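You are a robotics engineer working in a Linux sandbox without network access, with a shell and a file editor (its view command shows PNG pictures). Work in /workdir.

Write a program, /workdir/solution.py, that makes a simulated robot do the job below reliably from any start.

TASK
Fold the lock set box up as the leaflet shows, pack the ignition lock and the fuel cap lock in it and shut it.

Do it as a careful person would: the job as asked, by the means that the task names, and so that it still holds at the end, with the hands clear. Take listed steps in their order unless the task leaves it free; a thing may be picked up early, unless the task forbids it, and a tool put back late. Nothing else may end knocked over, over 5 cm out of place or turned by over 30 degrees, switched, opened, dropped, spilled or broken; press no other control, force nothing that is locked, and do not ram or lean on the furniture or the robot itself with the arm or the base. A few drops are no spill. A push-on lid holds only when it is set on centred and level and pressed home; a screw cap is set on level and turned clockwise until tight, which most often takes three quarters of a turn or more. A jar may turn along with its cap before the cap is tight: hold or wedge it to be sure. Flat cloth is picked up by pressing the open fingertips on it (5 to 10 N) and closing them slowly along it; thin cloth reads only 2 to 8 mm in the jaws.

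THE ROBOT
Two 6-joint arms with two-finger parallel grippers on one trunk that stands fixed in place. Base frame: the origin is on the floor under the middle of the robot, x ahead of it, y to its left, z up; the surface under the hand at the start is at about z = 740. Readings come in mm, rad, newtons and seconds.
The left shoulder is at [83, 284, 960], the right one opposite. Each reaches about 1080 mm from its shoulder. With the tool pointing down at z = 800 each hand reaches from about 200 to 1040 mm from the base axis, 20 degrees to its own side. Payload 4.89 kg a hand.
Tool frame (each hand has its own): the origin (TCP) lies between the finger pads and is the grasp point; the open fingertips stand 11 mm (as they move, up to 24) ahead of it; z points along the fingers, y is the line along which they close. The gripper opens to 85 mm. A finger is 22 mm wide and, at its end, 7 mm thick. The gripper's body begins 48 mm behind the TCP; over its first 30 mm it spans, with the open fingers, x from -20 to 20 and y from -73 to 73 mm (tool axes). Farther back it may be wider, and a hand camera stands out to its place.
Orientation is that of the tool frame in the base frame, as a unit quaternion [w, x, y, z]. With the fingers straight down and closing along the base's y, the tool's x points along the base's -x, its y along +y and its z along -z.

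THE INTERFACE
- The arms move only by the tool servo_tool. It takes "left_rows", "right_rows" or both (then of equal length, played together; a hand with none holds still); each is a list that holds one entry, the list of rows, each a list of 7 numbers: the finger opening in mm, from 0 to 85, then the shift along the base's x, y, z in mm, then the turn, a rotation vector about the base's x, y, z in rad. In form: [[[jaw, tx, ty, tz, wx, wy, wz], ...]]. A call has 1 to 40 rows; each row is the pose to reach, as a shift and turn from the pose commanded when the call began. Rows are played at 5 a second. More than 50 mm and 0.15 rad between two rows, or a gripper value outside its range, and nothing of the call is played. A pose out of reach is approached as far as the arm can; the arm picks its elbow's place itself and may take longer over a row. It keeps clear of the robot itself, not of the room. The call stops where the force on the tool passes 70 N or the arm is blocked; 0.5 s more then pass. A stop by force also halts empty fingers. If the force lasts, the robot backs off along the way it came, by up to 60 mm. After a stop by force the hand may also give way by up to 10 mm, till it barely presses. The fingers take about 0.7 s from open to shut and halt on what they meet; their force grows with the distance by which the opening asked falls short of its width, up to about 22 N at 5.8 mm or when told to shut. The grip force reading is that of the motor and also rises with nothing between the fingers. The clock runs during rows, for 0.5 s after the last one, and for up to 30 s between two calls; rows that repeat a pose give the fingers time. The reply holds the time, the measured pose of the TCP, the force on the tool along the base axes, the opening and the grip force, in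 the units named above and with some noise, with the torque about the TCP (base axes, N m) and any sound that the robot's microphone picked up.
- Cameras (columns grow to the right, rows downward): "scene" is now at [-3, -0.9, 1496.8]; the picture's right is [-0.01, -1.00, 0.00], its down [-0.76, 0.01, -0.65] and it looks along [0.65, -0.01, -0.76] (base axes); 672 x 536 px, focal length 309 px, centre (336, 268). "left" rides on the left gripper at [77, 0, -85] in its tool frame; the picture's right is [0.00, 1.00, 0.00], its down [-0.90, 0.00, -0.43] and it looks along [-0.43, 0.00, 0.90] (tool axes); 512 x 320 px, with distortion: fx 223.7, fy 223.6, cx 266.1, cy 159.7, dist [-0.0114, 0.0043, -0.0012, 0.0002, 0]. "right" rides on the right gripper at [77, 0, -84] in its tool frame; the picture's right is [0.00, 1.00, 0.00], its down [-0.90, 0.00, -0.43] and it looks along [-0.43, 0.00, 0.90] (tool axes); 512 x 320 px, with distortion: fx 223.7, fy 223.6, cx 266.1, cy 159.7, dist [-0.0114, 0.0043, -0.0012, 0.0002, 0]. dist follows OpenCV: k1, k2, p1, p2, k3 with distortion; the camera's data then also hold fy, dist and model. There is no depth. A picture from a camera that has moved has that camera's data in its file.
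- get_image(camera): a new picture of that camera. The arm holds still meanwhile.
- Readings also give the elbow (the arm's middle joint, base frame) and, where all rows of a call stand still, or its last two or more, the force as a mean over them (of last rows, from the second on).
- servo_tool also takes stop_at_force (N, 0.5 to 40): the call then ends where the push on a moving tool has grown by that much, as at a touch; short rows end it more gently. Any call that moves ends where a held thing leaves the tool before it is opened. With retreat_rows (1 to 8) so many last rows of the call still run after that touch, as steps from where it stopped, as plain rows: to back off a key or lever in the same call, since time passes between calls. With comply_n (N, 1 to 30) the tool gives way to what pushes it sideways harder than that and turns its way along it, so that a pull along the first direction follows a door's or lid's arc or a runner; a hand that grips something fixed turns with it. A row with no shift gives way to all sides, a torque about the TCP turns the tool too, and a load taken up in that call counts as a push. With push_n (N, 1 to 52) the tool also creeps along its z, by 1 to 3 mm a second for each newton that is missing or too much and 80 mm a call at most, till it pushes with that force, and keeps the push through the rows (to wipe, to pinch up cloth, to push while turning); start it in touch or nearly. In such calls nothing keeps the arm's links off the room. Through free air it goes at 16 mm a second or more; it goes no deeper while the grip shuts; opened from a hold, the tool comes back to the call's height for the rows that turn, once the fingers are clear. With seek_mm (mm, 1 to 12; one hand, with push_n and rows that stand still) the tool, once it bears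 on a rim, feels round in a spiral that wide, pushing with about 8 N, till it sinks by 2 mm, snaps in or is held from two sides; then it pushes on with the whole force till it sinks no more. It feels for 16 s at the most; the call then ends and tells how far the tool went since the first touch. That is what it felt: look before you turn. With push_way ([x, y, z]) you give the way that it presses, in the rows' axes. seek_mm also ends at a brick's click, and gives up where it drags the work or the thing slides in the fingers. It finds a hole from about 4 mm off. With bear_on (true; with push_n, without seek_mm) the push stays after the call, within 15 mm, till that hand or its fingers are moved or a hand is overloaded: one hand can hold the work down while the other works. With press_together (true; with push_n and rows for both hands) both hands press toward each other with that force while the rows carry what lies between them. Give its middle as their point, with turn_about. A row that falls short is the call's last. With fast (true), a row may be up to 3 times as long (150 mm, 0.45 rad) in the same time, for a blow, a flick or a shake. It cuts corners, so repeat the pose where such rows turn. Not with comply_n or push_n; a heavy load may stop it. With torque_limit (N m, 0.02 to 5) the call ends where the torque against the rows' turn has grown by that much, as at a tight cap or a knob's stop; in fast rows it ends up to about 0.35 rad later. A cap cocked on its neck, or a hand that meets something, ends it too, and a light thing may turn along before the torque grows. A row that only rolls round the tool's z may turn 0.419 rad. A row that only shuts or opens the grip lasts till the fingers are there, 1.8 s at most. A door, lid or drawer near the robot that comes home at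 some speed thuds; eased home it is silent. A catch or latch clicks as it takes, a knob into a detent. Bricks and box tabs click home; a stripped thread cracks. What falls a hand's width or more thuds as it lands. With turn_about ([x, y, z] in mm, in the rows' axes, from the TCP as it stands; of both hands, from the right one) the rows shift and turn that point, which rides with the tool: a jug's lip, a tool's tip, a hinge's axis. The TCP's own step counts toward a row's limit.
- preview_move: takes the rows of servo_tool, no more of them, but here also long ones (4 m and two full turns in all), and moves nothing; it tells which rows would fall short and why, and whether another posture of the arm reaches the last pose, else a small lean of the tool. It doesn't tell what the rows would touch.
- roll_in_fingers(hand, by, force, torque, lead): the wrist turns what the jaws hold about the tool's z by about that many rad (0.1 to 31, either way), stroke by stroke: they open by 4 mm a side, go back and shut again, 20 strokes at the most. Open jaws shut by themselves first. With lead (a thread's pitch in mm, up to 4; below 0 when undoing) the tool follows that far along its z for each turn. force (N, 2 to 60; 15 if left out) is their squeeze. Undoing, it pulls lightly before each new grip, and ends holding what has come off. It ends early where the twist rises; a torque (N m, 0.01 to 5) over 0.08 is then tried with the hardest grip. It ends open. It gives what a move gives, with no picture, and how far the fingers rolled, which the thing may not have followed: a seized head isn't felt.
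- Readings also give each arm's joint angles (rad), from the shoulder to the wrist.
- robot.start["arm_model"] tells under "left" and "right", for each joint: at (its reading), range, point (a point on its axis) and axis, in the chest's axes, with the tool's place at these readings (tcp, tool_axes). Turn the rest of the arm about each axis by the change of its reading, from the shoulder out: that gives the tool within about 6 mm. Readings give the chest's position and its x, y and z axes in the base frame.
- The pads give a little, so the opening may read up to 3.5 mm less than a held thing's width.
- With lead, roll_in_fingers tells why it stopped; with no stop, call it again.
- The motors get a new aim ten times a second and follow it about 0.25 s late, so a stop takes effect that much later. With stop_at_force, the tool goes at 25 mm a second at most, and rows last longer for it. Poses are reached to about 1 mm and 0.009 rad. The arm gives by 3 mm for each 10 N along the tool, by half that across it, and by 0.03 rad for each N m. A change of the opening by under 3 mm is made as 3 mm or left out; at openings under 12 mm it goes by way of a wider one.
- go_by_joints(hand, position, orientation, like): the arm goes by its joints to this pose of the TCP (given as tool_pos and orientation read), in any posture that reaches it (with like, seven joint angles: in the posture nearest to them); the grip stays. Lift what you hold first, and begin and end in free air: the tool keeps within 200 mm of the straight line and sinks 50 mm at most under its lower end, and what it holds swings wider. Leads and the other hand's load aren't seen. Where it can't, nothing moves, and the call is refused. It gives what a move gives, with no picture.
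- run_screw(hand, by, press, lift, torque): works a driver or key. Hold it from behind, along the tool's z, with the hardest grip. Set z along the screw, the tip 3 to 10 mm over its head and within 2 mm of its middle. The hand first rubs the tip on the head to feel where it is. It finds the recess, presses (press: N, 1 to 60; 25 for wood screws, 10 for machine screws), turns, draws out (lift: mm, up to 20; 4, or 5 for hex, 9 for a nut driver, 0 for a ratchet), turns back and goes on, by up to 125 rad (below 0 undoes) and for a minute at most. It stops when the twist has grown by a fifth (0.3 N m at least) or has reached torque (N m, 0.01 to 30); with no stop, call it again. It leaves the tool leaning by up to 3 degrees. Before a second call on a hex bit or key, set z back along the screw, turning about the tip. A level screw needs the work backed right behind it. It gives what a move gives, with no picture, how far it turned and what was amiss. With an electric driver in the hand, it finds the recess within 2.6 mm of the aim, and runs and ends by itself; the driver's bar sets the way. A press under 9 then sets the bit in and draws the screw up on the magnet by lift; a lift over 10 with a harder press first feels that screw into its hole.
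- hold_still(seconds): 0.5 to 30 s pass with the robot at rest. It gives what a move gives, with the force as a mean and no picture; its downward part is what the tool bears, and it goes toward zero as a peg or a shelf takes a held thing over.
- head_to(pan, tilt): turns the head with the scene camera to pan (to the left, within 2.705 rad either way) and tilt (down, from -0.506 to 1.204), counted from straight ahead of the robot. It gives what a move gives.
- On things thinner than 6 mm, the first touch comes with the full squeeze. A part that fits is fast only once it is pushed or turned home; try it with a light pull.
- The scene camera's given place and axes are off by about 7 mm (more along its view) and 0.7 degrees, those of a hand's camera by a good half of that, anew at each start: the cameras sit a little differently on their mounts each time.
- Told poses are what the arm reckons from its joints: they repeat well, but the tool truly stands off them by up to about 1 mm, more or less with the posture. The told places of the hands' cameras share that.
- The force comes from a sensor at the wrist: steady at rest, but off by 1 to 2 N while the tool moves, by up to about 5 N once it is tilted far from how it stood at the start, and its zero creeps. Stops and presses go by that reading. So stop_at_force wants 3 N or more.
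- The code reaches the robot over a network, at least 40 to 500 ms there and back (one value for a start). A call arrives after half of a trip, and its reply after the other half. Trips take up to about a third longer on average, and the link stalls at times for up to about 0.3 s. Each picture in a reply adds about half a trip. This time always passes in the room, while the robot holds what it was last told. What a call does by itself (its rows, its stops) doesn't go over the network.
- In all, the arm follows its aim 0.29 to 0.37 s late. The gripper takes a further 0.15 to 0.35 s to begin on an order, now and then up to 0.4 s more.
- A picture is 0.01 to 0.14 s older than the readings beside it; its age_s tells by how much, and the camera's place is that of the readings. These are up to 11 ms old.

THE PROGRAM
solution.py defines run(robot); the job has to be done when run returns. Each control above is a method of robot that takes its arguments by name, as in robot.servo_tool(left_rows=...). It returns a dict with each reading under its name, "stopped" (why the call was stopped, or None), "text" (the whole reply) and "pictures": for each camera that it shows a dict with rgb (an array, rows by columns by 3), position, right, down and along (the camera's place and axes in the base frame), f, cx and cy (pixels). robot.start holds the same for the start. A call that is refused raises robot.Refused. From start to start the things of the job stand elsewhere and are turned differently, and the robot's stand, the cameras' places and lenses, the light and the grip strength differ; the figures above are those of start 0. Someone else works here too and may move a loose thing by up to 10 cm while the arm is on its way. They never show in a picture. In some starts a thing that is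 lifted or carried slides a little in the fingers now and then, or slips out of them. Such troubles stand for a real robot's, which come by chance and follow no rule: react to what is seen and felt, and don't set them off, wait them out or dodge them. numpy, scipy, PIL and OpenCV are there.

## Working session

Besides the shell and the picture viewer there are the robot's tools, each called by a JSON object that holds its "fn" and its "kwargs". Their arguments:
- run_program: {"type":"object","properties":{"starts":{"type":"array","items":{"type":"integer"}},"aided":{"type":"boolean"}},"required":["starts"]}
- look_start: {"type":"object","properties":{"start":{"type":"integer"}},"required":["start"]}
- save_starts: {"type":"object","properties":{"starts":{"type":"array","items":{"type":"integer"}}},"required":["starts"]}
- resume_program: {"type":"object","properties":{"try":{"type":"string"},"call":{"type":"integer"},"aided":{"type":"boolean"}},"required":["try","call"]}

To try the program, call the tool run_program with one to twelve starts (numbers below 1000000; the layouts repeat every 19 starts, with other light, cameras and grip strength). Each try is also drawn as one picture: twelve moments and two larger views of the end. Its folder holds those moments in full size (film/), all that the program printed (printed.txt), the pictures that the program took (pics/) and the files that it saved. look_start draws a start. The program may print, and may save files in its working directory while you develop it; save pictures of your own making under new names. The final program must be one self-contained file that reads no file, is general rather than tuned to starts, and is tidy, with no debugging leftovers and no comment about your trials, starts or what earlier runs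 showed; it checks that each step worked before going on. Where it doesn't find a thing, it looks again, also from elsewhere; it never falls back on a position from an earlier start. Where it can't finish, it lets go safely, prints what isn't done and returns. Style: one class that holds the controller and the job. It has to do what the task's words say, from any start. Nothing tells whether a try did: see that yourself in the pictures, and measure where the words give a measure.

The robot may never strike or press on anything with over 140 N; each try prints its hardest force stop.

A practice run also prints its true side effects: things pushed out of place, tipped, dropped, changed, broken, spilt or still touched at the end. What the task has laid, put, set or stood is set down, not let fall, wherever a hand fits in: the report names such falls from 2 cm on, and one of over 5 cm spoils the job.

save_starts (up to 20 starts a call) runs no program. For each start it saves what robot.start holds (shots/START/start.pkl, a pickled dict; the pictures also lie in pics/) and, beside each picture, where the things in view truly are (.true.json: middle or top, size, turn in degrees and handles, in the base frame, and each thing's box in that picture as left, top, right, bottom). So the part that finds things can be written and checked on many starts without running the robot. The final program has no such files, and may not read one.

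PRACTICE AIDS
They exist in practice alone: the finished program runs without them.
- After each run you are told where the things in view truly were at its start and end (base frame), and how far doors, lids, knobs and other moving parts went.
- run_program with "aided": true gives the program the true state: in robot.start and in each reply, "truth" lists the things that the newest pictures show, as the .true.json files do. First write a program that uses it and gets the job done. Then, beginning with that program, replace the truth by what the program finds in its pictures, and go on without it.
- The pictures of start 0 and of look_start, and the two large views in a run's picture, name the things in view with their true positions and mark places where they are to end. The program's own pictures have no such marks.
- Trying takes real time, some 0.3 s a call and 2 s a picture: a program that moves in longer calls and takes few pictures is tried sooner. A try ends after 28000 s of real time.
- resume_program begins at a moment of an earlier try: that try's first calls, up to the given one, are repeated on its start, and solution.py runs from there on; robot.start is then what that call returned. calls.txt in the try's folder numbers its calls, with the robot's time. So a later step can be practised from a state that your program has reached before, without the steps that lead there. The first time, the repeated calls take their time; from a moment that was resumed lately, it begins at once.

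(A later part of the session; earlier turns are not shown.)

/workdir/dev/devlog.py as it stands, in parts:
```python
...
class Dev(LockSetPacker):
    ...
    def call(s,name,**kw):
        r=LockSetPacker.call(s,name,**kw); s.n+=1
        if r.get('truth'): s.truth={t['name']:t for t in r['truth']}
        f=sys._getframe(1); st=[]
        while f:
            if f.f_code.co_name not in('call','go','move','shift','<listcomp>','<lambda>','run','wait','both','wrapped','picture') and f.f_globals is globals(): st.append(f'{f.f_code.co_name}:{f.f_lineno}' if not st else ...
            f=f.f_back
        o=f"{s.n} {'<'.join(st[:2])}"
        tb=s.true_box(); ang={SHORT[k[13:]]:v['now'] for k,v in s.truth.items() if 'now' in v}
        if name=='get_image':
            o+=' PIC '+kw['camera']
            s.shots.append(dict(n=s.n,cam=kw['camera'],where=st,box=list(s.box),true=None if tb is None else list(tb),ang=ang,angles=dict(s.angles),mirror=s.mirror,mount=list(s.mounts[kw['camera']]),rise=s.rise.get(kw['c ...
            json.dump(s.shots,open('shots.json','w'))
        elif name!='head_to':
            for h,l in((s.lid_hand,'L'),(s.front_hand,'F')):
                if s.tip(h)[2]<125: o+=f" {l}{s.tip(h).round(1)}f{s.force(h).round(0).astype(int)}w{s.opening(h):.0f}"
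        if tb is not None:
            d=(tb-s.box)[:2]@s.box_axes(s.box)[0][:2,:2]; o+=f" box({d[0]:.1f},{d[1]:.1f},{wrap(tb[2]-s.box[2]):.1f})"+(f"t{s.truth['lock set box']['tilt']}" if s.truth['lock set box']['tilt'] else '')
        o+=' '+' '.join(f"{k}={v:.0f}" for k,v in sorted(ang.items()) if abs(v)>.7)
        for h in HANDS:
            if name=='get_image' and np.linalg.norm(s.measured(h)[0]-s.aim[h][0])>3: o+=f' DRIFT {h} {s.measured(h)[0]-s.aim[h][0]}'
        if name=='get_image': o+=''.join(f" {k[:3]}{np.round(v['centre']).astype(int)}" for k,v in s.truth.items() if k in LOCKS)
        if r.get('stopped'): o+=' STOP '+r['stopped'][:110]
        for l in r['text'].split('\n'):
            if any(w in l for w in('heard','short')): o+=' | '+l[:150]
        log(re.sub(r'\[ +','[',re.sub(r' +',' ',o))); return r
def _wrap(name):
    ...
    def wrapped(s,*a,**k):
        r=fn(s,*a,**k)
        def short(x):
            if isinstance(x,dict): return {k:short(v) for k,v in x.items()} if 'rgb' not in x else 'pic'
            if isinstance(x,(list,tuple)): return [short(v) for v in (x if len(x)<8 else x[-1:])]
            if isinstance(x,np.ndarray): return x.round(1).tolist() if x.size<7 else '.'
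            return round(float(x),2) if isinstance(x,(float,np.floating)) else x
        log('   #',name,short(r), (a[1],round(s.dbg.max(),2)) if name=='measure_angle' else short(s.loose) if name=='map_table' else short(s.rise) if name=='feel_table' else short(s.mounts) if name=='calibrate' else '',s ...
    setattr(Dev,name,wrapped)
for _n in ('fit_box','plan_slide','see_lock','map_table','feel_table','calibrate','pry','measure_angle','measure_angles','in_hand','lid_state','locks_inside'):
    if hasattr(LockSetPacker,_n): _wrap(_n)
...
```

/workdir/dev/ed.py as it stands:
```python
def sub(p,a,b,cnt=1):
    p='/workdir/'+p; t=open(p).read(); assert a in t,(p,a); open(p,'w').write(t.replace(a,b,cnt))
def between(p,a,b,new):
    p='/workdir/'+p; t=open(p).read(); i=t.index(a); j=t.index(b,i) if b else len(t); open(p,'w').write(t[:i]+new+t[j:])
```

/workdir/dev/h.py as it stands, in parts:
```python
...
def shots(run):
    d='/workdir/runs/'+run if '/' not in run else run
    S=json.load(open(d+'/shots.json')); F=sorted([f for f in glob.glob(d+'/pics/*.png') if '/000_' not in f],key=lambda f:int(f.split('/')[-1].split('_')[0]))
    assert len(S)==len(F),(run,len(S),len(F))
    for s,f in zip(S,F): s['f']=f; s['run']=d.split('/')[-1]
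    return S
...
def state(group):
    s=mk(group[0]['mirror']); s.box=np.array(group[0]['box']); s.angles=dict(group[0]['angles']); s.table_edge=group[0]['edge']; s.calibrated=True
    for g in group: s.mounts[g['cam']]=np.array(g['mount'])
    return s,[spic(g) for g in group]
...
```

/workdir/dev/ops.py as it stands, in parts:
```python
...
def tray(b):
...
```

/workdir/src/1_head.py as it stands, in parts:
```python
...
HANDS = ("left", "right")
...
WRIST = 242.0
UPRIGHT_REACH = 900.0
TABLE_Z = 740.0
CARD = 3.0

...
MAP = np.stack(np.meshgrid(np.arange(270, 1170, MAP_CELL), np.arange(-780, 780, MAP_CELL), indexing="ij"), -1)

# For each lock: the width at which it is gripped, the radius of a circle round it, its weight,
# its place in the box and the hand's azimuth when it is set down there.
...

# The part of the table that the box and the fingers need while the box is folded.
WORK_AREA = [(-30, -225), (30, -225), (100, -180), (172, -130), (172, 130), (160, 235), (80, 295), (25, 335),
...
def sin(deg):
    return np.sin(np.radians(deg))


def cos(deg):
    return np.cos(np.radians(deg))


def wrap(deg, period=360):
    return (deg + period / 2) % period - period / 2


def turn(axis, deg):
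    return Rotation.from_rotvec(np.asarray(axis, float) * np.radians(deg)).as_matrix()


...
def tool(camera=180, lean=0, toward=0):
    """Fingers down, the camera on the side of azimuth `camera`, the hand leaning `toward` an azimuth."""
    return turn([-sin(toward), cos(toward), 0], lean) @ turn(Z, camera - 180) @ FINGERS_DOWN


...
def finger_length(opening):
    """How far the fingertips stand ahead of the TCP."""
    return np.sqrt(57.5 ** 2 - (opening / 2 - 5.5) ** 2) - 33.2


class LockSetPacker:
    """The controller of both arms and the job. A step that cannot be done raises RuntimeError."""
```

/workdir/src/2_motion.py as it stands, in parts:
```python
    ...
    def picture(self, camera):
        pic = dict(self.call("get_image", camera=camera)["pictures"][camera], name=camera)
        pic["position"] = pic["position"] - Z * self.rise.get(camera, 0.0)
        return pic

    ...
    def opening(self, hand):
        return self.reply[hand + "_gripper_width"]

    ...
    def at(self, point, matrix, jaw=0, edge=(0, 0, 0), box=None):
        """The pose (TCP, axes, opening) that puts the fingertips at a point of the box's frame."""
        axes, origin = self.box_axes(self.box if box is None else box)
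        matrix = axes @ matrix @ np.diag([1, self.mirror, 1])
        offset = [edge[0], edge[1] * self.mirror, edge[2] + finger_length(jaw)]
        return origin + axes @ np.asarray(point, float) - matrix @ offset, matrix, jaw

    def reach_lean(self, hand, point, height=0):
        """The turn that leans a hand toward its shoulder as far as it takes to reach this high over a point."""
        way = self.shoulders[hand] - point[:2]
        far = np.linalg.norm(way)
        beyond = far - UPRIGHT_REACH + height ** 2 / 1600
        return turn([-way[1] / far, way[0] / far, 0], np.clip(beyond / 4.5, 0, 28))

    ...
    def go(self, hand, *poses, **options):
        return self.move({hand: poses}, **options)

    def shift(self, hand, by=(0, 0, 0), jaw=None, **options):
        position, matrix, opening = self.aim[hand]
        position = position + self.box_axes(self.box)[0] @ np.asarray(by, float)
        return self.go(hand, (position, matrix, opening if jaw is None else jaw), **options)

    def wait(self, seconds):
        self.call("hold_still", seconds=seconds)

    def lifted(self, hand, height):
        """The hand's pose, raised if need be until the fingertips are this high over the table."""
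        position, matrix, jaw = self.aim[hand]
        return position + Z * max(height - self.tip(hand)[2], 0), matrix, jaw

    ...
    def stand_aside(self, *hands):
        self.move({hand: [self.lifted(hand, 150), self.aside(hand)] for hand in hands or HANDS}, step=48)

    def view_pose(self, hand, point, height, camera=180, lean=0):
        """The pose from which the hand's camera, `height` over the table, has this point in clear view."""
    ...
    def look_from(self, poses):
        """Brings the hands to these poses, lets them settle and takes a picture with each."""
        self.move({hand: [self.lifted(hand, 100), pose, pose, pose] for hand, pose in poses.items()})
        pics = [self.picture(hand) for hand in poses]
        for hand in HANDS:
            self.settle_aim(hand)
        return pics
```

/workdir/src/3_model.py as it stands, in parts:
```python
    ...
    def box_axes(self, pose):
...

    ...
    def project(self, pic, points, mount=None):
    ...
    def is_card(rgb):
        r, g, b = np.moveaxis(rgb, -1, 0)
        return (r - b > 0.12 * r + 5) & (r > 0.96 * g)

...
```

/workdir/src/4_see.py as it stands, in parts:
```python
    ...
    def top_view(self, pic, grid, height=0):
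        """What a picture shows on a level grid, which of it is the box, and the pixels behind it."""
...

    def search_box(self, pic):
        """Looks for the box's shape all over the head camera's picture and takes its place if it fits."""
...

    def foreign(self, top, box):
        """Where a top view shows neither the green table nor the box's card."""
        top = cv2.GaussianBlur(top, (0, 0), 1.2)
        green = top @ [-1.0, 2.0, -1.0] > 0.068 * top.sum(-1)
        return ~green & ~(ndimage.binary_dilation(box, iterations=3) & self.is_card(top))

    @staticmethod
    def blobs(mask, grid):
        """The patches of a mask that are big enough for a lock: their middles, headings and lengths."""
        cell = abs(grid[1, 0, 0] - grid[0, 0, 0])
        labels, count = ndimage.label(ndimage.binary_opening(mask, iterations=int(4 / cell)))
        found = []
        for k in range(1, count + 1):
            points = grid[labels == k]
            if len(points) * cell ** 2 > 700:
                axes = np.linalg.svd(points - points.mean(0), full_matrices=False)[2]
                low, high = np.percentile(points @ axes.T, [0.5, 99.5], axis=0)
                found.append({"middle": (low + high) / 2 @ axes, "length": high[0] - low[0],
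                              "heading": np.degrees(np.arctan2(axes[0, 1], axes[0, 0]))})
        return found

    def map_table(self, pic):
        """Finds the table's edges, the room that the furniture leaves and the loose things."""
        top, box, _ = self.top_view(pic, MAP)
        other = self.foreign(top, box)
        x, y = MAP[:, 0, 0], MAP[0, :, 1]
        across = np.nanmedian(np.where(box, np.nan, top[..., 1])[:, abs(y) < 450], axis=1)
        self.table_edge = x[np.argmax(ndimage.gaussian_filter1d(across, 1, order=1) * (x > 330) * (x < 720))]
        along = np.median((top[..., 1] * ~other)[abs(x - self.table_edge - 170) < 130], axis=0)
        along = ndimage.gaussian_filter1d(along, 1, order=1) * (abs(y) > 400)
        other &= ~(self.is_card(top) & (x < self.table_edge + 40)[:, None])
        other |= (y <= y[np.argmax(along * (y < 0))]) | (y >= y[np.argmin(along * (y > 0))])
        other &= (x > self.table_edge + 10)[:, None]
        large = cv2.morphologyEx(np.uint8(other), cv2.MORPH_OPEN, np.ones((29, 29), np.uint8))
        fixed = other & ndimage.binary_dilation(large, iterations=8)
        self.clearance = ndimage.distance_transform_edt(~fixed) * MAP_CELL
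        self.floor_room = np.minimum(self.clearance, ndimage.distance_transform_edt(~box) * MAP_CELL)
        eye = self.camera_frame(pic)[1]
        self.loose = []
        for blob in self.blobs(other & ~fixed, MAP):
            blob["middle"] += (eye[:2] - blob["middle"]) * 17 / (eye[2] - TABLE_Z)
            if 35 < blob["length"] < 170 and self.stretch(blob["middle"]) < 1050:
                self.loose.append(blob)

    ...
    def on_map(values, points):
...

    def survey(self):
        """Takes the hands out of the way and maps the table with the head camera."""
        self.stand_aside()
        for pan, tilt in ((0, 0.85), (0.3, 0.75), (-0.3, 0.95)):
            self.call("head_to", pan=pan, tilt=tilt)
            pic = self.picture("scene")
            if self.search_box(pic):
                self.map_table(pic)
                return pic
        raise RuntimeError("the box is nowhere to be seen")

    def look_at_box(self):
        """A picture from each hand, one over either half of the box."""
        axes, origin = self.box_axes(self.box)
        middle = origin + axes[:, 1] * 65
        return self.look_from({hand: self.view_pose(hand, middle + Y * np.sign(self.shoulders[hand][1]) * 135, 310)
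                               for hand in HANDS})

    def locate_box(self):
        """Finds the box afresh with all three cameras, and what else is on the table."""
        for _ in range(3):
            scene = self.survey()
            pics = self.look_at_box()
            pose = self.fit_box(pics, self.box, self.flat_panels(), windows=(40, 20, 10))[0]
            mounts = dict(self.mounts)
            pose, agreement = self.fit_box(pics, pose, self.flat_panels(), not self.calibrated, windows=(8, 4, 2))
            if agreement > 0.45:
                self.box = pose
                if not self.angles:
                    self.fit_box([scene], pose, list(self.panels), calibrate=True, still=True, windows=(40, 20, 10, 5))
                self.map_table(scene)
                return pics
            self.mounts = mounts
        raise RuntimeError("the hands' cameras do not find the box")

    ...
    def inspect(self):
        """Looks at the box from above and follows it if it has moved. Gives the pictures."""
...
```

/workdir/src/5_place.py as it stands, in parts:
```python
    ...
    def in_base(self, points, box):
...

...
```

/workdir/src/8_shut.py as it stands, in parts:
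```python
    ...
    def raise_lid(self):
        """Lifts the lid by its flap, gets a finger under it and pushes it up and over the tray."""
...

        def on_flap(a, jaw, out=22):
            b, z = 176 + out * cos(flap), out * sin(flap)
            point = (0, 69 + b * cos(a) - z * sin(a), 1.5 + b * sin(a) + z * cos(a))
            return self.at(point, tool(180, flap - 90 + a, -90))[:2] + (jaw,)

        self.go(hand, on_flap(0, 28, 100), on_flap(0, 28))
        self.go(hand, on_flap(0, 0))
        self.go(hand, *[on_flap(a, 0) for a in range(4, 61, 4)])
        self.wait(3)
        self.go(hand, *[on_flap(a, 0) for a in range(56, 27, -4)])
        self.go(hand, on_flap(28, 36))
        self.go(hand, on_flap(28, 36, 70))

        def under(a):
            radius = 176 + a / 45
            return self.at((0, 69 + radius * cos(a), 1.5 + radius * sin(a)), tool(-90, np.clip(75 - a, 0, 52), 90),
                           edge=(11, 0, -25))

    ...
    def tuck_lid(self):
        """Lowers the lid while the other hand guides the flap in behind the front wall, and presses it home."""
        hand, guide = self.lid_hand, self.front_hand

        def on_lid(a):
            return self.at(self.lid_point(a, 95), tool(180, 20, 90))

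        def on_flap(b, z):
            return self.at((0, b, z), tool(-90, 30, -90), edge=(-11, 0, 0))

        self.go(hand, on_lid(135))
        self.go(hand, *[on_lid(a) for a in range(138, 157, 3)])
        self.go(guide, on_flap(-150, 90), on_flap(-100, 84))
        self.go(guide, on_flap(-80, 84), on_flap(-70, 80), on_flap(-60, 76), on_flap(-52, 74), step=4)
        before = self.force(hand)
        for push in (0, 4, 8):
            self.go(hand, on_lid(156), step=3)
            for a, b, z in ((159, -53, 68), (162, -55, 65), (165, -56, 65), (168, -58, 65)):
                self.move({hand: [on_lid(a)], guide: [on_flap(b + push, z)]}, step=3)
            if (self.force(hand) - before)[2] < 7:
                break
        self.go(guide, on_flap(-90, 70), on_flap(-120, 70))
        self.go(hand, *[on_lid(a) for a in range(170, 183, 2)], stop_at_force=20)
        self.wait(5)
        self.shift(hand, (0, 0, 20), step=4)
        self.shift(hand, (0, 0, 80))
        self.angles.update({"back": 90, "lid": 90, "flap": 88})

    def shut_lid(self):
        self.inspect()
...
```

View /workdir/v/a.png

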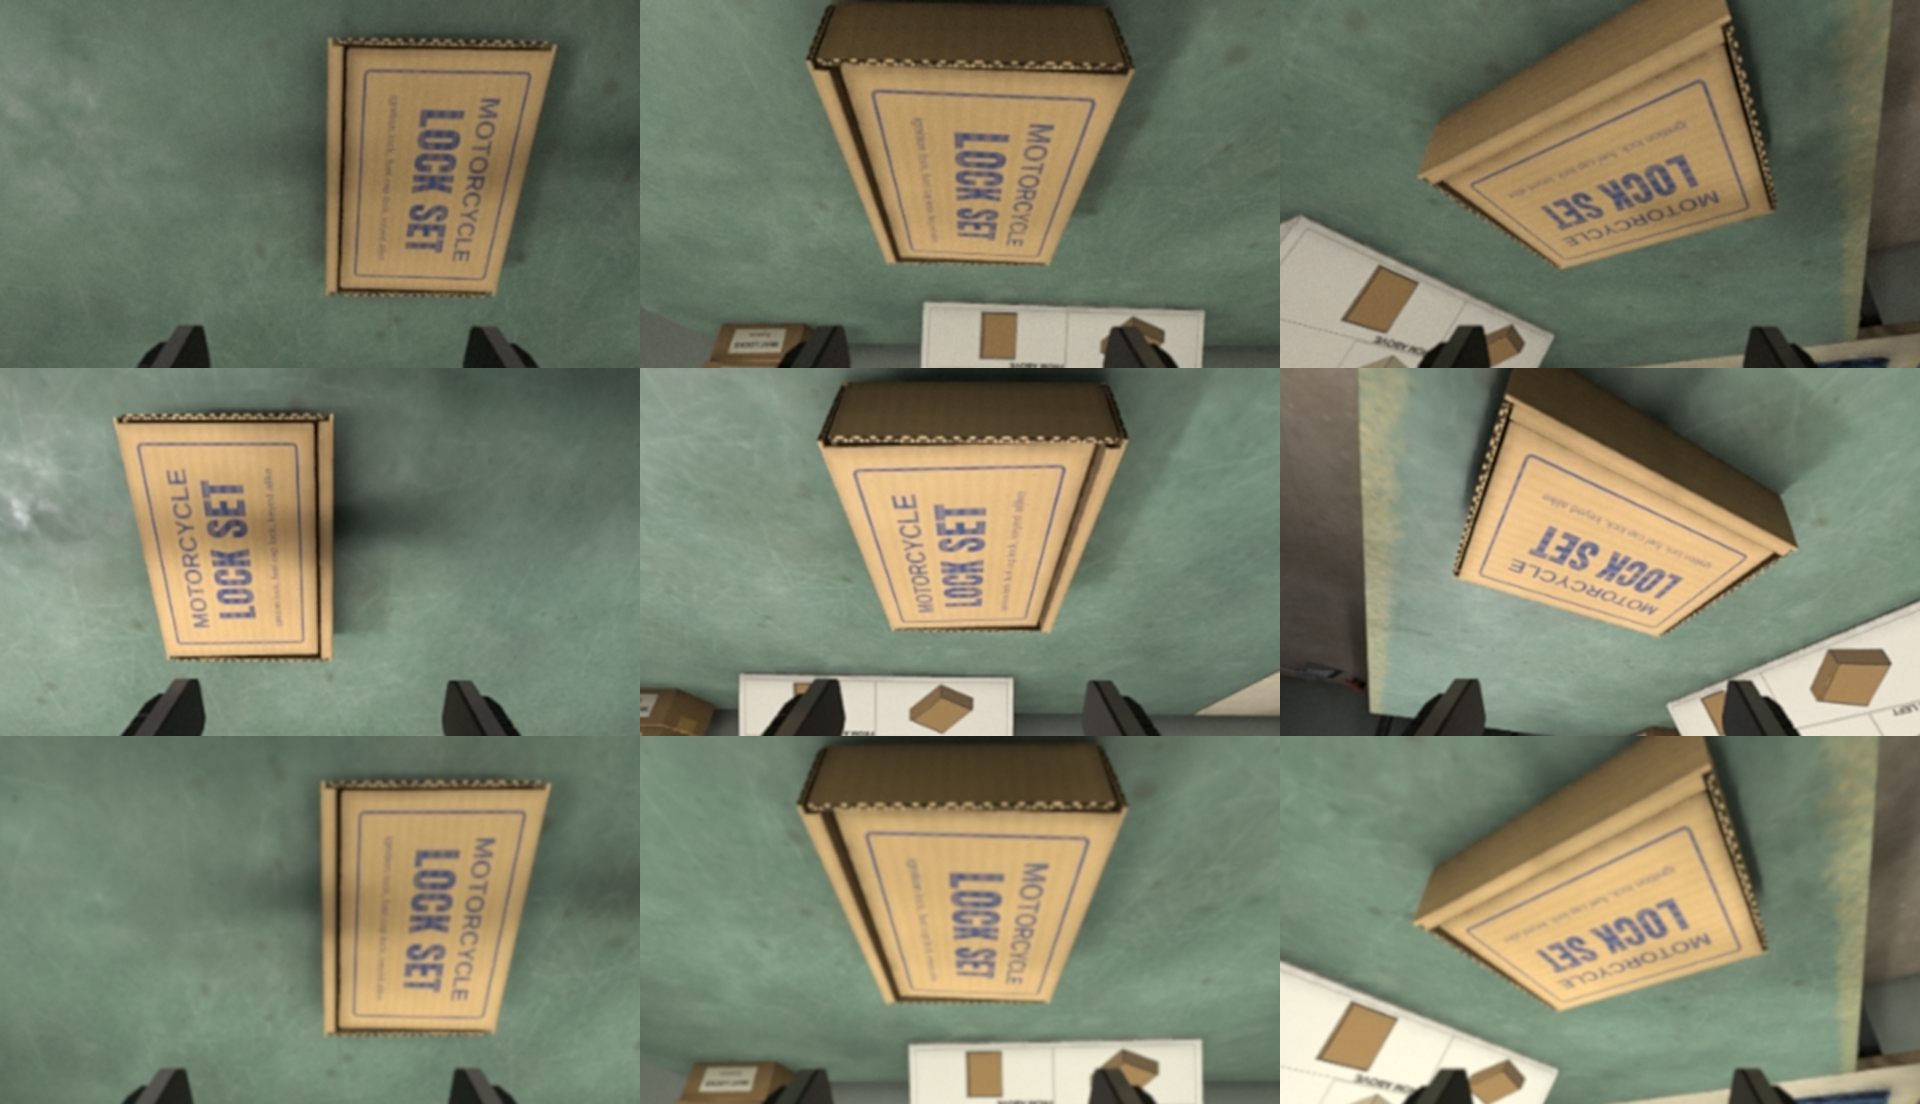

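```bash
cd /workdir && cat > src/7_locks.py <<'E'

    # ------------------------------------------------------------------ handling the locks

    def see_locks(self, pic, near):
        """The locks round a point that lie wholly in a hand's picture, clear of its open fingers, by name."""
        grid = np.stack(np.meshgrid(*[np.arange(-190, 190, 1.25)] * 2, indexing="ij"), -1) + near
        top, box, pixels = self.top_view(pic, grid, 17)
        last_row = np.where(abs(pixels[..., 0] - pic["cx"]) < 58, 275, 182)
        clear = (top.max(-1) > 0) & (pixels[..., 1] < last_row) & (grid[..., 0] > self.table_edge + 5)
        mask = self.foreign(top, box) | ~clear
        # A ring round the cap's blue keyhole parts it from whatever it touches.
        for keyhole in self.blobs(clear & (top @ [-1.0, 0.0, 1.0] > 0.12 * top.sum(-1) + 15), grid, 70):
            mask &= abs(np.linalg.norm(grid - keyhole["middle"], axis=-1) - 35) > 1.5
        labels = ndimage.label(ndimage.binary_opening(mask, iterations=2) | ~clear)[0]
        blobs = self.blobs((labels > 0) & ~np.isin(labels, labels[~clear]), grid, 1000)
        found = {}
        for blob in sorted(blobs, key=lambda blob: -np.linalg.norm(blob["middle"] - near)):
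            if 45 < blob["length"] < 130:
                name = "ignition lock" if blob["length"] > 74 else "fuel cap lock"
                found[name] = dict(blob, name=name)
        return found

    def hand_for(self, point):
        return min(HANDS, key=lambda hand: np.linalg.norm(point - self.shoulders[hand]))

    def examine(self, near, names):
        """Looks down on a point with the nearer hand. Gives the nearest of these locks that it sees there."""
        hand = self.hand_for(near)
        self.stand_aside(*[other for other in HANDS if other != hand])
        for _ in range(3):
            seen = self.see_locks(self.look_from({hand: self.view_pose(hand, near, 270, lean=8)})[0], near)
            lock = min((seen[name] for name in names if name in seen), default=None,
                       key=lambda lock: np.linalg.norm(lock["middle"] - near))
            if lock is None or np.linalg.norm(lock["middle"] - near) < 30:
                break
            near = lock["middle"]
        return lock and dict(lock, hand=hand)

    def find_lock(self, name, hints):
        """Looks for a lock at the hinted places, where the head sees loose things, and all round the box."""
        for head in HEAD_POSES:
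            self.map_table(self.look_round(*head))
            loose = sorted(self.loose, key=lambda blob: abs(blob["length"] - 2 * LOCKS[name]["radius"]))
            places = hints + [blob["middle"] for blob in loose]
            if head == HEAD_POSES[-1]:
                places += list(self.in_base([(a, b) for a in (-70, 150) for b in (-330, -130, 60, 250, 440)], self.box))
            for place in places:
                lock = self.examine(place, [name])
                if lock:
                    return lock
        raise RuntimeError(f"the {name} is nowhere to be seen")

    def room_at(self, points, lock):
        """How far points are from the box, the furniture and all loose things but this lock."""
        room = self.on_map(self.floor_room, points)
        for blob in self.loose:
            if np.linalg.norm(blob["middle"] - lock["middle"]) > 35:
                room = np.minimum(room, np.linalg.norm(points - blob["middle"], axis=-1) - blob["length"] / 2)
        return room

    def carrying_pose(self, lock, point, height, spin=0, jaw=0):
        """The pose with the fingertips, were they shut on the lock, `height` over a point of the table."""
        matrix = turn(Z, spin) @ lock["axes"]
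        tip = np.array([*point, TABLE_Z + height])
        return tip - matrix[:, 2] * finger_length(LOCKS[lock["name"]]["width"]), matrix, jaw

    def holds(self, hand):
        return self.aim[hand][2] == 0 and self.opening(hand) > 18

    def grasp(self, lock):
        """Takes hold of a lock that still lies where it was seen. True if it is then in the hand."""
        hand, middle, width = lock["hand"], lock["middle"], LOCKS[lock["name"]]["width"]
        if lock["name"] == "ignition lock" or lock["breadth"] < 46:
            lock["azimuth"] = 180 + wrap(lock["heading"], 180)
        else:
            lock["azimuth"] = max((180, 150, 210, 120, 240, 90, 270), key=lambda a: min(25, self.room_at(
                middle + np.outer([-1, 1], [-sin(a), cos(a)]) * (width / 2 + 18), lock).min()))
        lock["axes"] = self.reach_lean(hand, middle) @ tool(lock["azimuth"])

        def over(height, jaw):
            return self.carrying_pose(lock, middle, height, jaw=jaw)

        self.go(hand, over(115, 85), over(62, 85), over(62, 85), over(62, 85))
        again = self.see_locks(self.picture(hand), middle).get(lock["name"])
        jaw = width + (14 if self.in_tray(lock) else 24)
        if again and np.linalg.norm(again["middle"] - middle) < 10:
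            self.go(hand, over(62, jaw))
            if self.go(hand, over(8, jaw), step=5, stop_at_force=6):
                self.go(hand, over(8, 0))
                self.wait(0.5)
                if self.holds(hand):
                    return True
            self.shift(hand, jaw=jaw)
        self.go(hand, over(115, jaw))
        return False

    def carry(self, lock, goal, spin):
        """Carries a lock to over the goal, turning it by `spin`, no higher than what is in the way asks for."""
        start = np.array(self.in_base(self.tip(lock["hand"]), self.box))
        share = np.linspace(0, 1, int(max(np.linalg.norm(goal - start) / 25, abs(spin) / 7)) + 3)
        points = start + np.outer(share, goal - start)
        high = ndimage.binary_dilation(self.room_at(points, lock) < LOCKS[lock["name"]]["radius"] + 15)
        heights = np.where(high, 74 if self.angles else 56, 24)
        poses = [self.carrying_pose(lock, point, height, spin * t) for point, height, t in zip(points, heights, share)]
        return self.go(lock["hand"], *poses, step=28, holding=True) and self.holds(lock["hand"])

    def lower(self, hand):
        """Lowers what the hand holds until it bears on something. Gives the height of the fingertips then."""
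        for _ in range(3):
            height = self.tip(hand)[2]
            self.shift(hand, (0, 0, 3 - height), step=4, stop_at_force=4.5, holding=True)
            if not self.holds(hand) or self.tip(hand)[2] < 16 or self.tip(hand)[2] > height - 2:
                break
        return self.tip(hand)[2]

    def release(self, hand):
        self.shift(hand, jaw=min(self.opening(hand) + 11, 85))
        self.go(hand, self.lifted(hand, 110))

    def transfer(self, lock, goal, spin=0):
        """Takes a grasped lock to the goal and sets it down. False if it left the fingers or the place was taken."""
        hand = lock["hand"]
        arrived = self.carry(lock, goal, spin)
        if arrived and self.lower(hand) > 34 and self.holds(hand):
            arrived, lock["axes"] = False, self.aim[hand][1]
            if self.carry(lock, lock["middle"], -spin):
                self.lower(hand)
        elif not arrived and self.holds(hand):
            self.lower(hand)
        arrived = arrived and self.holds(hand)
        if self.holds(hand):
            self.release(hand)
        self.go(hand, self.lifted(hand, 110))
        return arrived

    def park(self, blob, room):
        """Moves a lock to the nearest free spot that is out of the blank's way."""
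        lock = self.examine(blob["middle"], LOCKS)
        if lock is None or np.linalg.norm(lock["middle"] - blob["middle"]) > 40:
            return
        shoulder = self.shoulders[lock["hand"]]
        spare = np.min([room - 45, self.room_at(MAP, lock) - 50, MAP[..., 0] - self.table_edge - 40,
                        860 - np.linalg.norm(MAP - shoulder, axis=-1), MAP[..., 1] * np.sign(shoulder[1])], axis=0)
        spare = np.minimum(spare - LOCKS[lock["name"]]["radius"], 0)
        spot = MAP.reshape(-1, 2)[np.argmax(20 * spare - np.linalg.norm(MAP - lock["middle"], axis=-1))]
        if self.grasp(lock):
            self.transfer(lock, spot)

    def in_tray(self, lock):
        axes, origin = self.box_axes(self.box)
        a, b = ((lock["points"] - origin[:2]) @ axes[:2, :2]).T
        return abs(a).max() < 97 and -68 < b.min() and b.max() < 72

    def place_in_tray(self, name, others):
        """The first of a lock's places in the tray that the other lock leaves free."""
        places = self.in_base(LOCKS[name]["places"], self.box)
        room = [min([np.linalg.norm(other["points"] - place, axis=1).min() for other in others] + [33])
                for place in places]
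        return places[np.argmax(room)]

    def pack_locks(self):
        """Goes on until both locks are seen in the tray. One that has slipped into it is set down properly if the
        fingers get round it."""
        settled = set()
        for _ in range(14):
            seen = {}
            for pic in sorted(self.inspect(), key=lambda pic: pic["name"] == self.front_hand):
                seen.update(self.see_locks(pic, self.in_base((0, 50), self.box)))
            inside = {name: lock for name, lock in seen.items() if self.in_tray(lock)}
            settled &= set(inside)
            name = next((name for name in LOCKS if name not in settled), None)
            if name is None:
                return
            lock = self.find_lock(name, [seen[name]["middle"]] if name in seen else [])
            goal = self.place_in_tray(name, [inside[other] for other in inside if other != name])
            if self.grasp(lock):
                azimuth = 180 + self.mirror * wrap(LOCKS[name]["azimuth"] - 180) + wrap(self.box[2], 180)
                if self.transfer(lock, goal, azimuth - lock["azimuth"]):
                    settled.add(name)
            elif name in inside:
                settled.add(name)
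        raise RuntimeError(f"the {name} could not be put in the tray")
E
python3 - <<'E'
exec(open('/workdir/dev/ed.py').read())
h='src/1_head.py'
between(h,'# For each lock','# The part of the table','''# For each lock: the width at which it is gripped, the radius of a circle round it, its places
# in the tray and the hand's azimuth when it is set down there.
LOCKS = {
    "ignition lock": {"width": 30, "radius": 55, "places": [(-30, 3), (30, 3)], "azimuth": 230},
    "fuel cap lock": {"width": 56, "radius": 28, "azimuth": 180,
                      "places": [(47, 2), (-52, 2), (56, -18), (56, 20), (-56, -18), (-56, 20)]},
}

''')
sub(h,"UPRIGHT_REACH = 900.0\n","UPRIGHT_REACH = 900.0\nHEAD_POSES = [(0, 0.85), (0.3, 0.75), (-0.3, 0.95)]\n")
v='src/4_see.py'
between(v,'    def foreign','    def map_table','''    def foreign(self, top, box):
        """Where a top view shows neither the green table nor the box's brown card."""
        top = cv2.GaussianBlur(top, (0, 0), 1.2)
        green, warm = (top @ weights / (top.sum(-1) + 1) for weights in ([-1.0, 2.0, -1.0], [1.0, 0.0, -1.0]))
        table = green > np.median(np.append(green[green > 0.05], 0.1)) - 0.04
        card = warm > np.median(np.append(warm[box & (warm > 0.08)], 0.165)) - 0.085
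        return ~table & ~(ndimage.binary_dilation(box, iterations=3) & card)

    @staticmethod
    def blobs(mask, grid, area):
        """The patches of a mask that have at least this area, with their middles, headings and sizes."""
        cell = abs(grid[1, 0, 0] - grid[0, 0, 0])
        labels, count = ndimage.label(ndimage.binary_opening(mask))
        found = []
        for k in range(1, count + 1):
            points = grid[labels == k]
            if len(points) * cell ** 2 > area:
                axes = np.linalg.svd(points - points.mean(0), full_matrices=False)[2]
                low, high = np.percentile(points @ axes.T, [0.5, 99.5], axis=0)
                found.append({"middle": (low + high) / 2 @ axes, "points": points, "length": high[0] - low[0],
                              "breadth": high[1] - low[1], "heading": np.degrees(np.arctan2(axes[0, 1], axes[0, 0]))})
        return found

''')
sub(v,"self.blobs(other & ~fixed, MAP)","self.blobs(other & ~fixed, MAP, 700)")
between(v,'    def survey','    def look_at_box','''    def look_round(self, pan, tilt):
        """A picture from the head, with the hands out of the way."""
        self.stand_aside()
        self.call("head_to", pan=pan, tilt=tilt)
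        return self.picture("scene")

''')
sub(v,'''        for _ in range(3):
            scene = self.survey()
            pics = self.look_at_box()
''','''        for head in HEAD_POSES:
            scene = self.look_round(*head)
            if not self.search_box(scene):
                continue
            pics = self.look_at_box()
''')
sub(v,'''"the hands' cameras do not find the box"''','"the box is nowhere to be seen"')
s='src/8_shut.py'
between(s,'        def on_flap(a, jaw, out=22)','        def under(a)','''        def on_flap(a, jaw, out=22):
            b, z = 176 + out * cos(flap), out * sin(flap)
            point = (0, 69 + b * cos(a) - z * sin(a), 1.5 + b * sin(a) + z * cos(a))
            return self.at(point, tool(180, flap - 90 + a, -90))[:2] + (jaw,)

        if not self.angles.get("back"):
            self.go(hand, on_flap(0, 28, 100), on_flap(0, 28))
            self.go(hand, on_flap(0, 0))
            self.go(hand, *[on_flap(a, 0) for a in range(4, 61, 4)])
            self.wait(3)
            self.go(hand, *[on_flap(a, 0) for a in range(56, 27, -4)])
            self.go(hand, on_flap(28, 36))
            self.go(hand, on_flap(28, 36, 70))

''')
between(s,'''        self.angles.update({"back": 90, "lid": 90, "flap": 88})''','','''
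    def lid_is_down(self):
        """Looks across the box from low down, where a lid that has come up stands out against the table."""
        self.stand_aside(self.lid_hand)
        view = self.view_pose(self.front_hand, self.box[:2] + [30, 0], 200, lean=-35)
        pic = self.look_from({self.front_hand: view})[0]
        self.angles.update({"back": 90, "lid": 90, "flap": 90})
        grid = np.stack(np.meshgrid(np.arange(-90, 135, 2), np.arange(-130, 130, 2), indexing="ij"), -1) + self.box[:2]
        top, box, _ = self.top_view(pic, grid, 50)
        self.dbg = np.sum(self.is_card(top) & ~ndimage.binary_dilation(box, iterations=5)) * 4
        return self.dbg < 250

    def shut_lid(self):
        for _ in range(4):
            self.raise_lid()
            home = self.tuck_lid()
            if self.lid_is_down() and home:
                return
            self.angles.update({"back": 30, "lid": 33, "flap": 48})
            self.inspect()
        raise RuntimeError("the lid does not stay down")

    # ------------------------------------------------------------------ the job

    def withdraw(self):
        """Sets down or lets go of what the hands hold, and takes them clear."""
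        for hand in HANDS:
            if self.holds(hand):
                self.lower(hand)
            if 2 < self.opening(hand) < 70:
                self.release(hand)
        self.stand_aside()

    def run(self):
        steps = [("laying the blank out", self.lay_out_blank),
                 ("folding the sides up", self.fold_sides),
                 ("folding the ears in", self.fold_ears),
                 ("locking the front wall", self.fold_front),
                 ("folding the lid's wings and flap up", self.fold_lid_flaps),
                 ("packing the locks", self.pack_locks),
                 ("shutting the lid", self.shut_lid)]
        troubles = (RuntimeError, self.robot.Refused)
        for k, (_, step) in enumerate(steps):
            try:
                step()
            except troubles as trouble:
                print(f"Stopped because {trouble}. Not done: " + ", ".join(name for name, _ in steps[k:]) + ".")
                break
        else:
            print("The box is folded, both locks are in it and its lid is shut.")
        try:
            self.withdraw()
        except troubles as trouble:
            print(f"The hands could not be taken clear because {trouble}.")


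def run(robot):
    LockSetPacker(robot).run()
''')
sub(s,'''        self.go(hand, *[on_lid(a) for a in range(170, 183, 2)], stop_at_force=20)
        self.wait(5)
        self.shift(hand, (0, 0, 20), step=4)
        self.shift(hand, (0, 0, 80))
''','''        self.go(hand, *[on_lid(a) for a in range(170, 183, 2)], stop_at_force=20)
        self.wait(5)
        home = self.tip(hand)[2] < 55
        self.shift(hand, (0, 0, 20), step=4)
        self.shift(hand, (0, 0, 80))
        return home
''')
sub(s,"and presses it home.\"\"\"","and presses it home.\n\n        True if the lid went all the way down.\"\"\"")
d='dev/devlog.py'
sub(d,"'see_lock',","'see_locks','lid_is_down',")
sub(d,"(a[1],round(s.dbg.max(),2)) if name=='measure_angle' else","(a[1],float(round(s.dbg.max(),2))) if name=='measure_angle' else s.dbg if name=='lid_is_down' else")
sub(d,"{k:short(v) for k,v in x.items()}","{k[:3]:short(v) for k,v in x.items() if k not in('points','name')}")
sub(d,"if name=='get_image': o+=''.join(","if name=='get_image' or 'transfer' in st or 'grasp' in ''.join(st): o+=''.join(")
E
cat > dev/t7.py <<'E'
exec(open('/workdir/dev/h.py').read())
# lock detection on all hand pictures and head pictures of runs
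bad=0;n=0;E={}
for run in sum([sorted(glob.glob('/workdir/runs/'+a)) for a in sys.argv[1:]],[]):
    for sh in shots(run):
        w=' '.join(sh['where'])
        if sh['true'] is None or sh['edge'] is None or not sh['where']: continue
        s,(p,)=state([sh]); s.box=np.array(sh['true'])
        if sh['cam']=='scene':
            if sh['n']<5: continue
            s.map_table(p)
            for k,t in sh['locks'].items():
                d=min([np.linalg.norm(b['middle']-t['centre'][:2]) for b in s.loose]+[999])
                if d>14 and np.linalg.norm(np.array(t['centre'][:2])-s.box[:2])>100: print(sh['run'],sh['n'],'scene miss',k,d)
            if len(s.loose)>2: print(sh['run'],sh['n'],'extra',[(b['middle'].round(),round(b['length'])) for b in s.loose])
            continue
        kind='examine' if 'examine' in w else 'grasp' if 'grasp' in w else 'tray' if ('inspect' in w and ('shut_lid' in w or 'pack_locks' in w)) else None
        if not kind or s.angles.get('back'): continue
        near=p['position'][:2] if kind!='tray' else s.in_base((0,50),s.box)
        f=s.see_locks(p,near)
        for k,t in sh['locks'].items():
            c=np.array(t['centre']); px=s.project(p,c)
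            if k in f: 
                d=np.linalg.norm(f[k]['middle']-c[:2]); E.setdefault((kind,k),[]).append((d,f[k]['length'],f[k]['breadth'],abs(wrap(f[k]['heading']-t['yaw'],180))))
                if d>8: print(sh['run'],sh['n'],kind,k,'err',d,px)
            elif 130<px[0]<400 and 50<px[1]<190: print(sh['run'],sh['n'],kind,'miss',k,px)
        for k in f:
            if k not in sh['locks']: print(sh['run'],sh['n'],kind,'ghost',k,f[k]['middle'],f[k]['length'])
for k,v in E.items(): v=np.array(v); print(k,len(v),'min',v.min(0),'max',v.max(0))
E
python3 dev/t7.py "032_*" "033_*"
```

```text
032_start1 43 extra [(array([ 715., -360.]), 96), (array([863., 186.]), 58), (array([1045., -524.]), 158)]
032_start1 223 extra [(array([575.,  53.]), 88), (array([864., 186.]), 59), (array([1054., -453.]), 105)]
032_start1 240 tray fuel cap lock err 10.66718158211713 [437.76 146.77]
032_start1 285 extra [(array([573.,  52.]), 86), (array([666.,  58.]), 55), (array([1023., -511.]), 142)]
032_start16 217 extra [(array([441., 152.]), 102), (array([521., 385.]), 60), (array([ 654., -301.]), 104)]
032_start16 220 examine ignition lock err 506.7215271912596 [-48.43 263.06]
032_start16 229 extra [(array([441., 152.]), 102), (array([520., 385.]), 61), (array([ 654., -301.]), 101)]
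032_start16 232 examine ignition lock err 505.61347236199197 [-46.59 263.46]
032_start16 241 extra [(array([441., 152.]), 102), (array([520., 385.]), 62), (array([ 654., -301.]), 101)]
032_start16 244 examine ignition lock err 506.3615412021852 [-46.87 261.87]
032_start16 253 extra [(array([441., 152.]), 102), (array([520., 385.]), 60), (array([ 654., -300.]), 103)]
032_start16 256 examine ignition lock err 506.71210896157885 [-46.77 262.25]
032_start4 200 extra [(array([492., -93.]), 101), (array([ 610., -325.]), 104), (array([775., 426.]), 60)]
032_start4 216 extra [(array([ 490., -102.]), 96), (array([594.,  25.]), 84), (array([775., 426.]), 61)]
032_start4 219 examine ignition lock err 155.8391201813042 [367.25 198.75]
032_start4 228 extra [(array([ 490., -103.]), 96), (array([594.,  25.]), 84), (array([775., 426.]), 61)]
032_start4 231 examine ignition lock err 155.82109834417562 [366.47 198.7 ]
032_start4 240 extra [(array([ 490., -103.]), 96), (array([594.,  25.]), 84), (array([774., 426.]), 59)]
032_start4 243 examine ignition lock err 155.70710890679652 [366.93 198.86]
032_start9 222 tray fuel cap lock err 10.939990202014966 [428.92 143.51]
033_start0 224 tray fuel cap lock err 10.473565007873757 [121.89 140.89]
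033_start1 43 extra [(array([ 714., -360.]), 97), (array([863., 188.]), 53), (array([1038., -524.]), 159)]
033_start1 208 extra [(array([ 717., -360.]), 97), (array([865., 188.]), 56), (array([1030., -501.]), 161)]
033_start1 242 tray ignition lock err 8.85667454502457 [424.39  85.96]
033_start1 242 tray fuel cap lock err 9.366906663062947 [415.2  141.55]
033_start2 248 tray ignition lock err 9.676110411243991 [103.55  90.67]
033_start2 248 tray fuel cap lock err 8.868506371356409 [118.83 145.48]
033_start3 28 extra [(array([ 602., -373.]), 104), (array([854., 231.]), 60), (array([1106., -480.]), 90)]
033_start3 42 extra [(array([ 599., -374.]), 109), (array([854., 231.]), 56), (array([1103., -424.]), 168)]
033_start3 223 extra [(array([634.,  30.]), 78), (array([856., 232.]), 55), (array([1101., -425.]), 169)]
033_start4 224 tray ignition lock err 8.654257581851889 [421.52  88.  ]
033_start4 224 tray fuel cap lock err 11.365017067098577 [406.62 142.93]
('examine', 'fuel cap lock') 23 min [ 0.5  55.22 52.61  1.48] max [ 3.93 57.42 54.89 89.34]
('examine', 'ignition lock') 20 min [ 0.39 98.64 33.68  0.09] max [506.72 108.18  49.53  68.89]
('tray', 'ignition lock') 11 min [  0.13 102.43  46.99   0.1 ] max [  9.68 109.75  48.89   4.79]
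('tray', 'fuel cap lock') 12 min [ 3.54 51.57 50.89  6.38] max [11.37 55.53 54.25 76.28]
```

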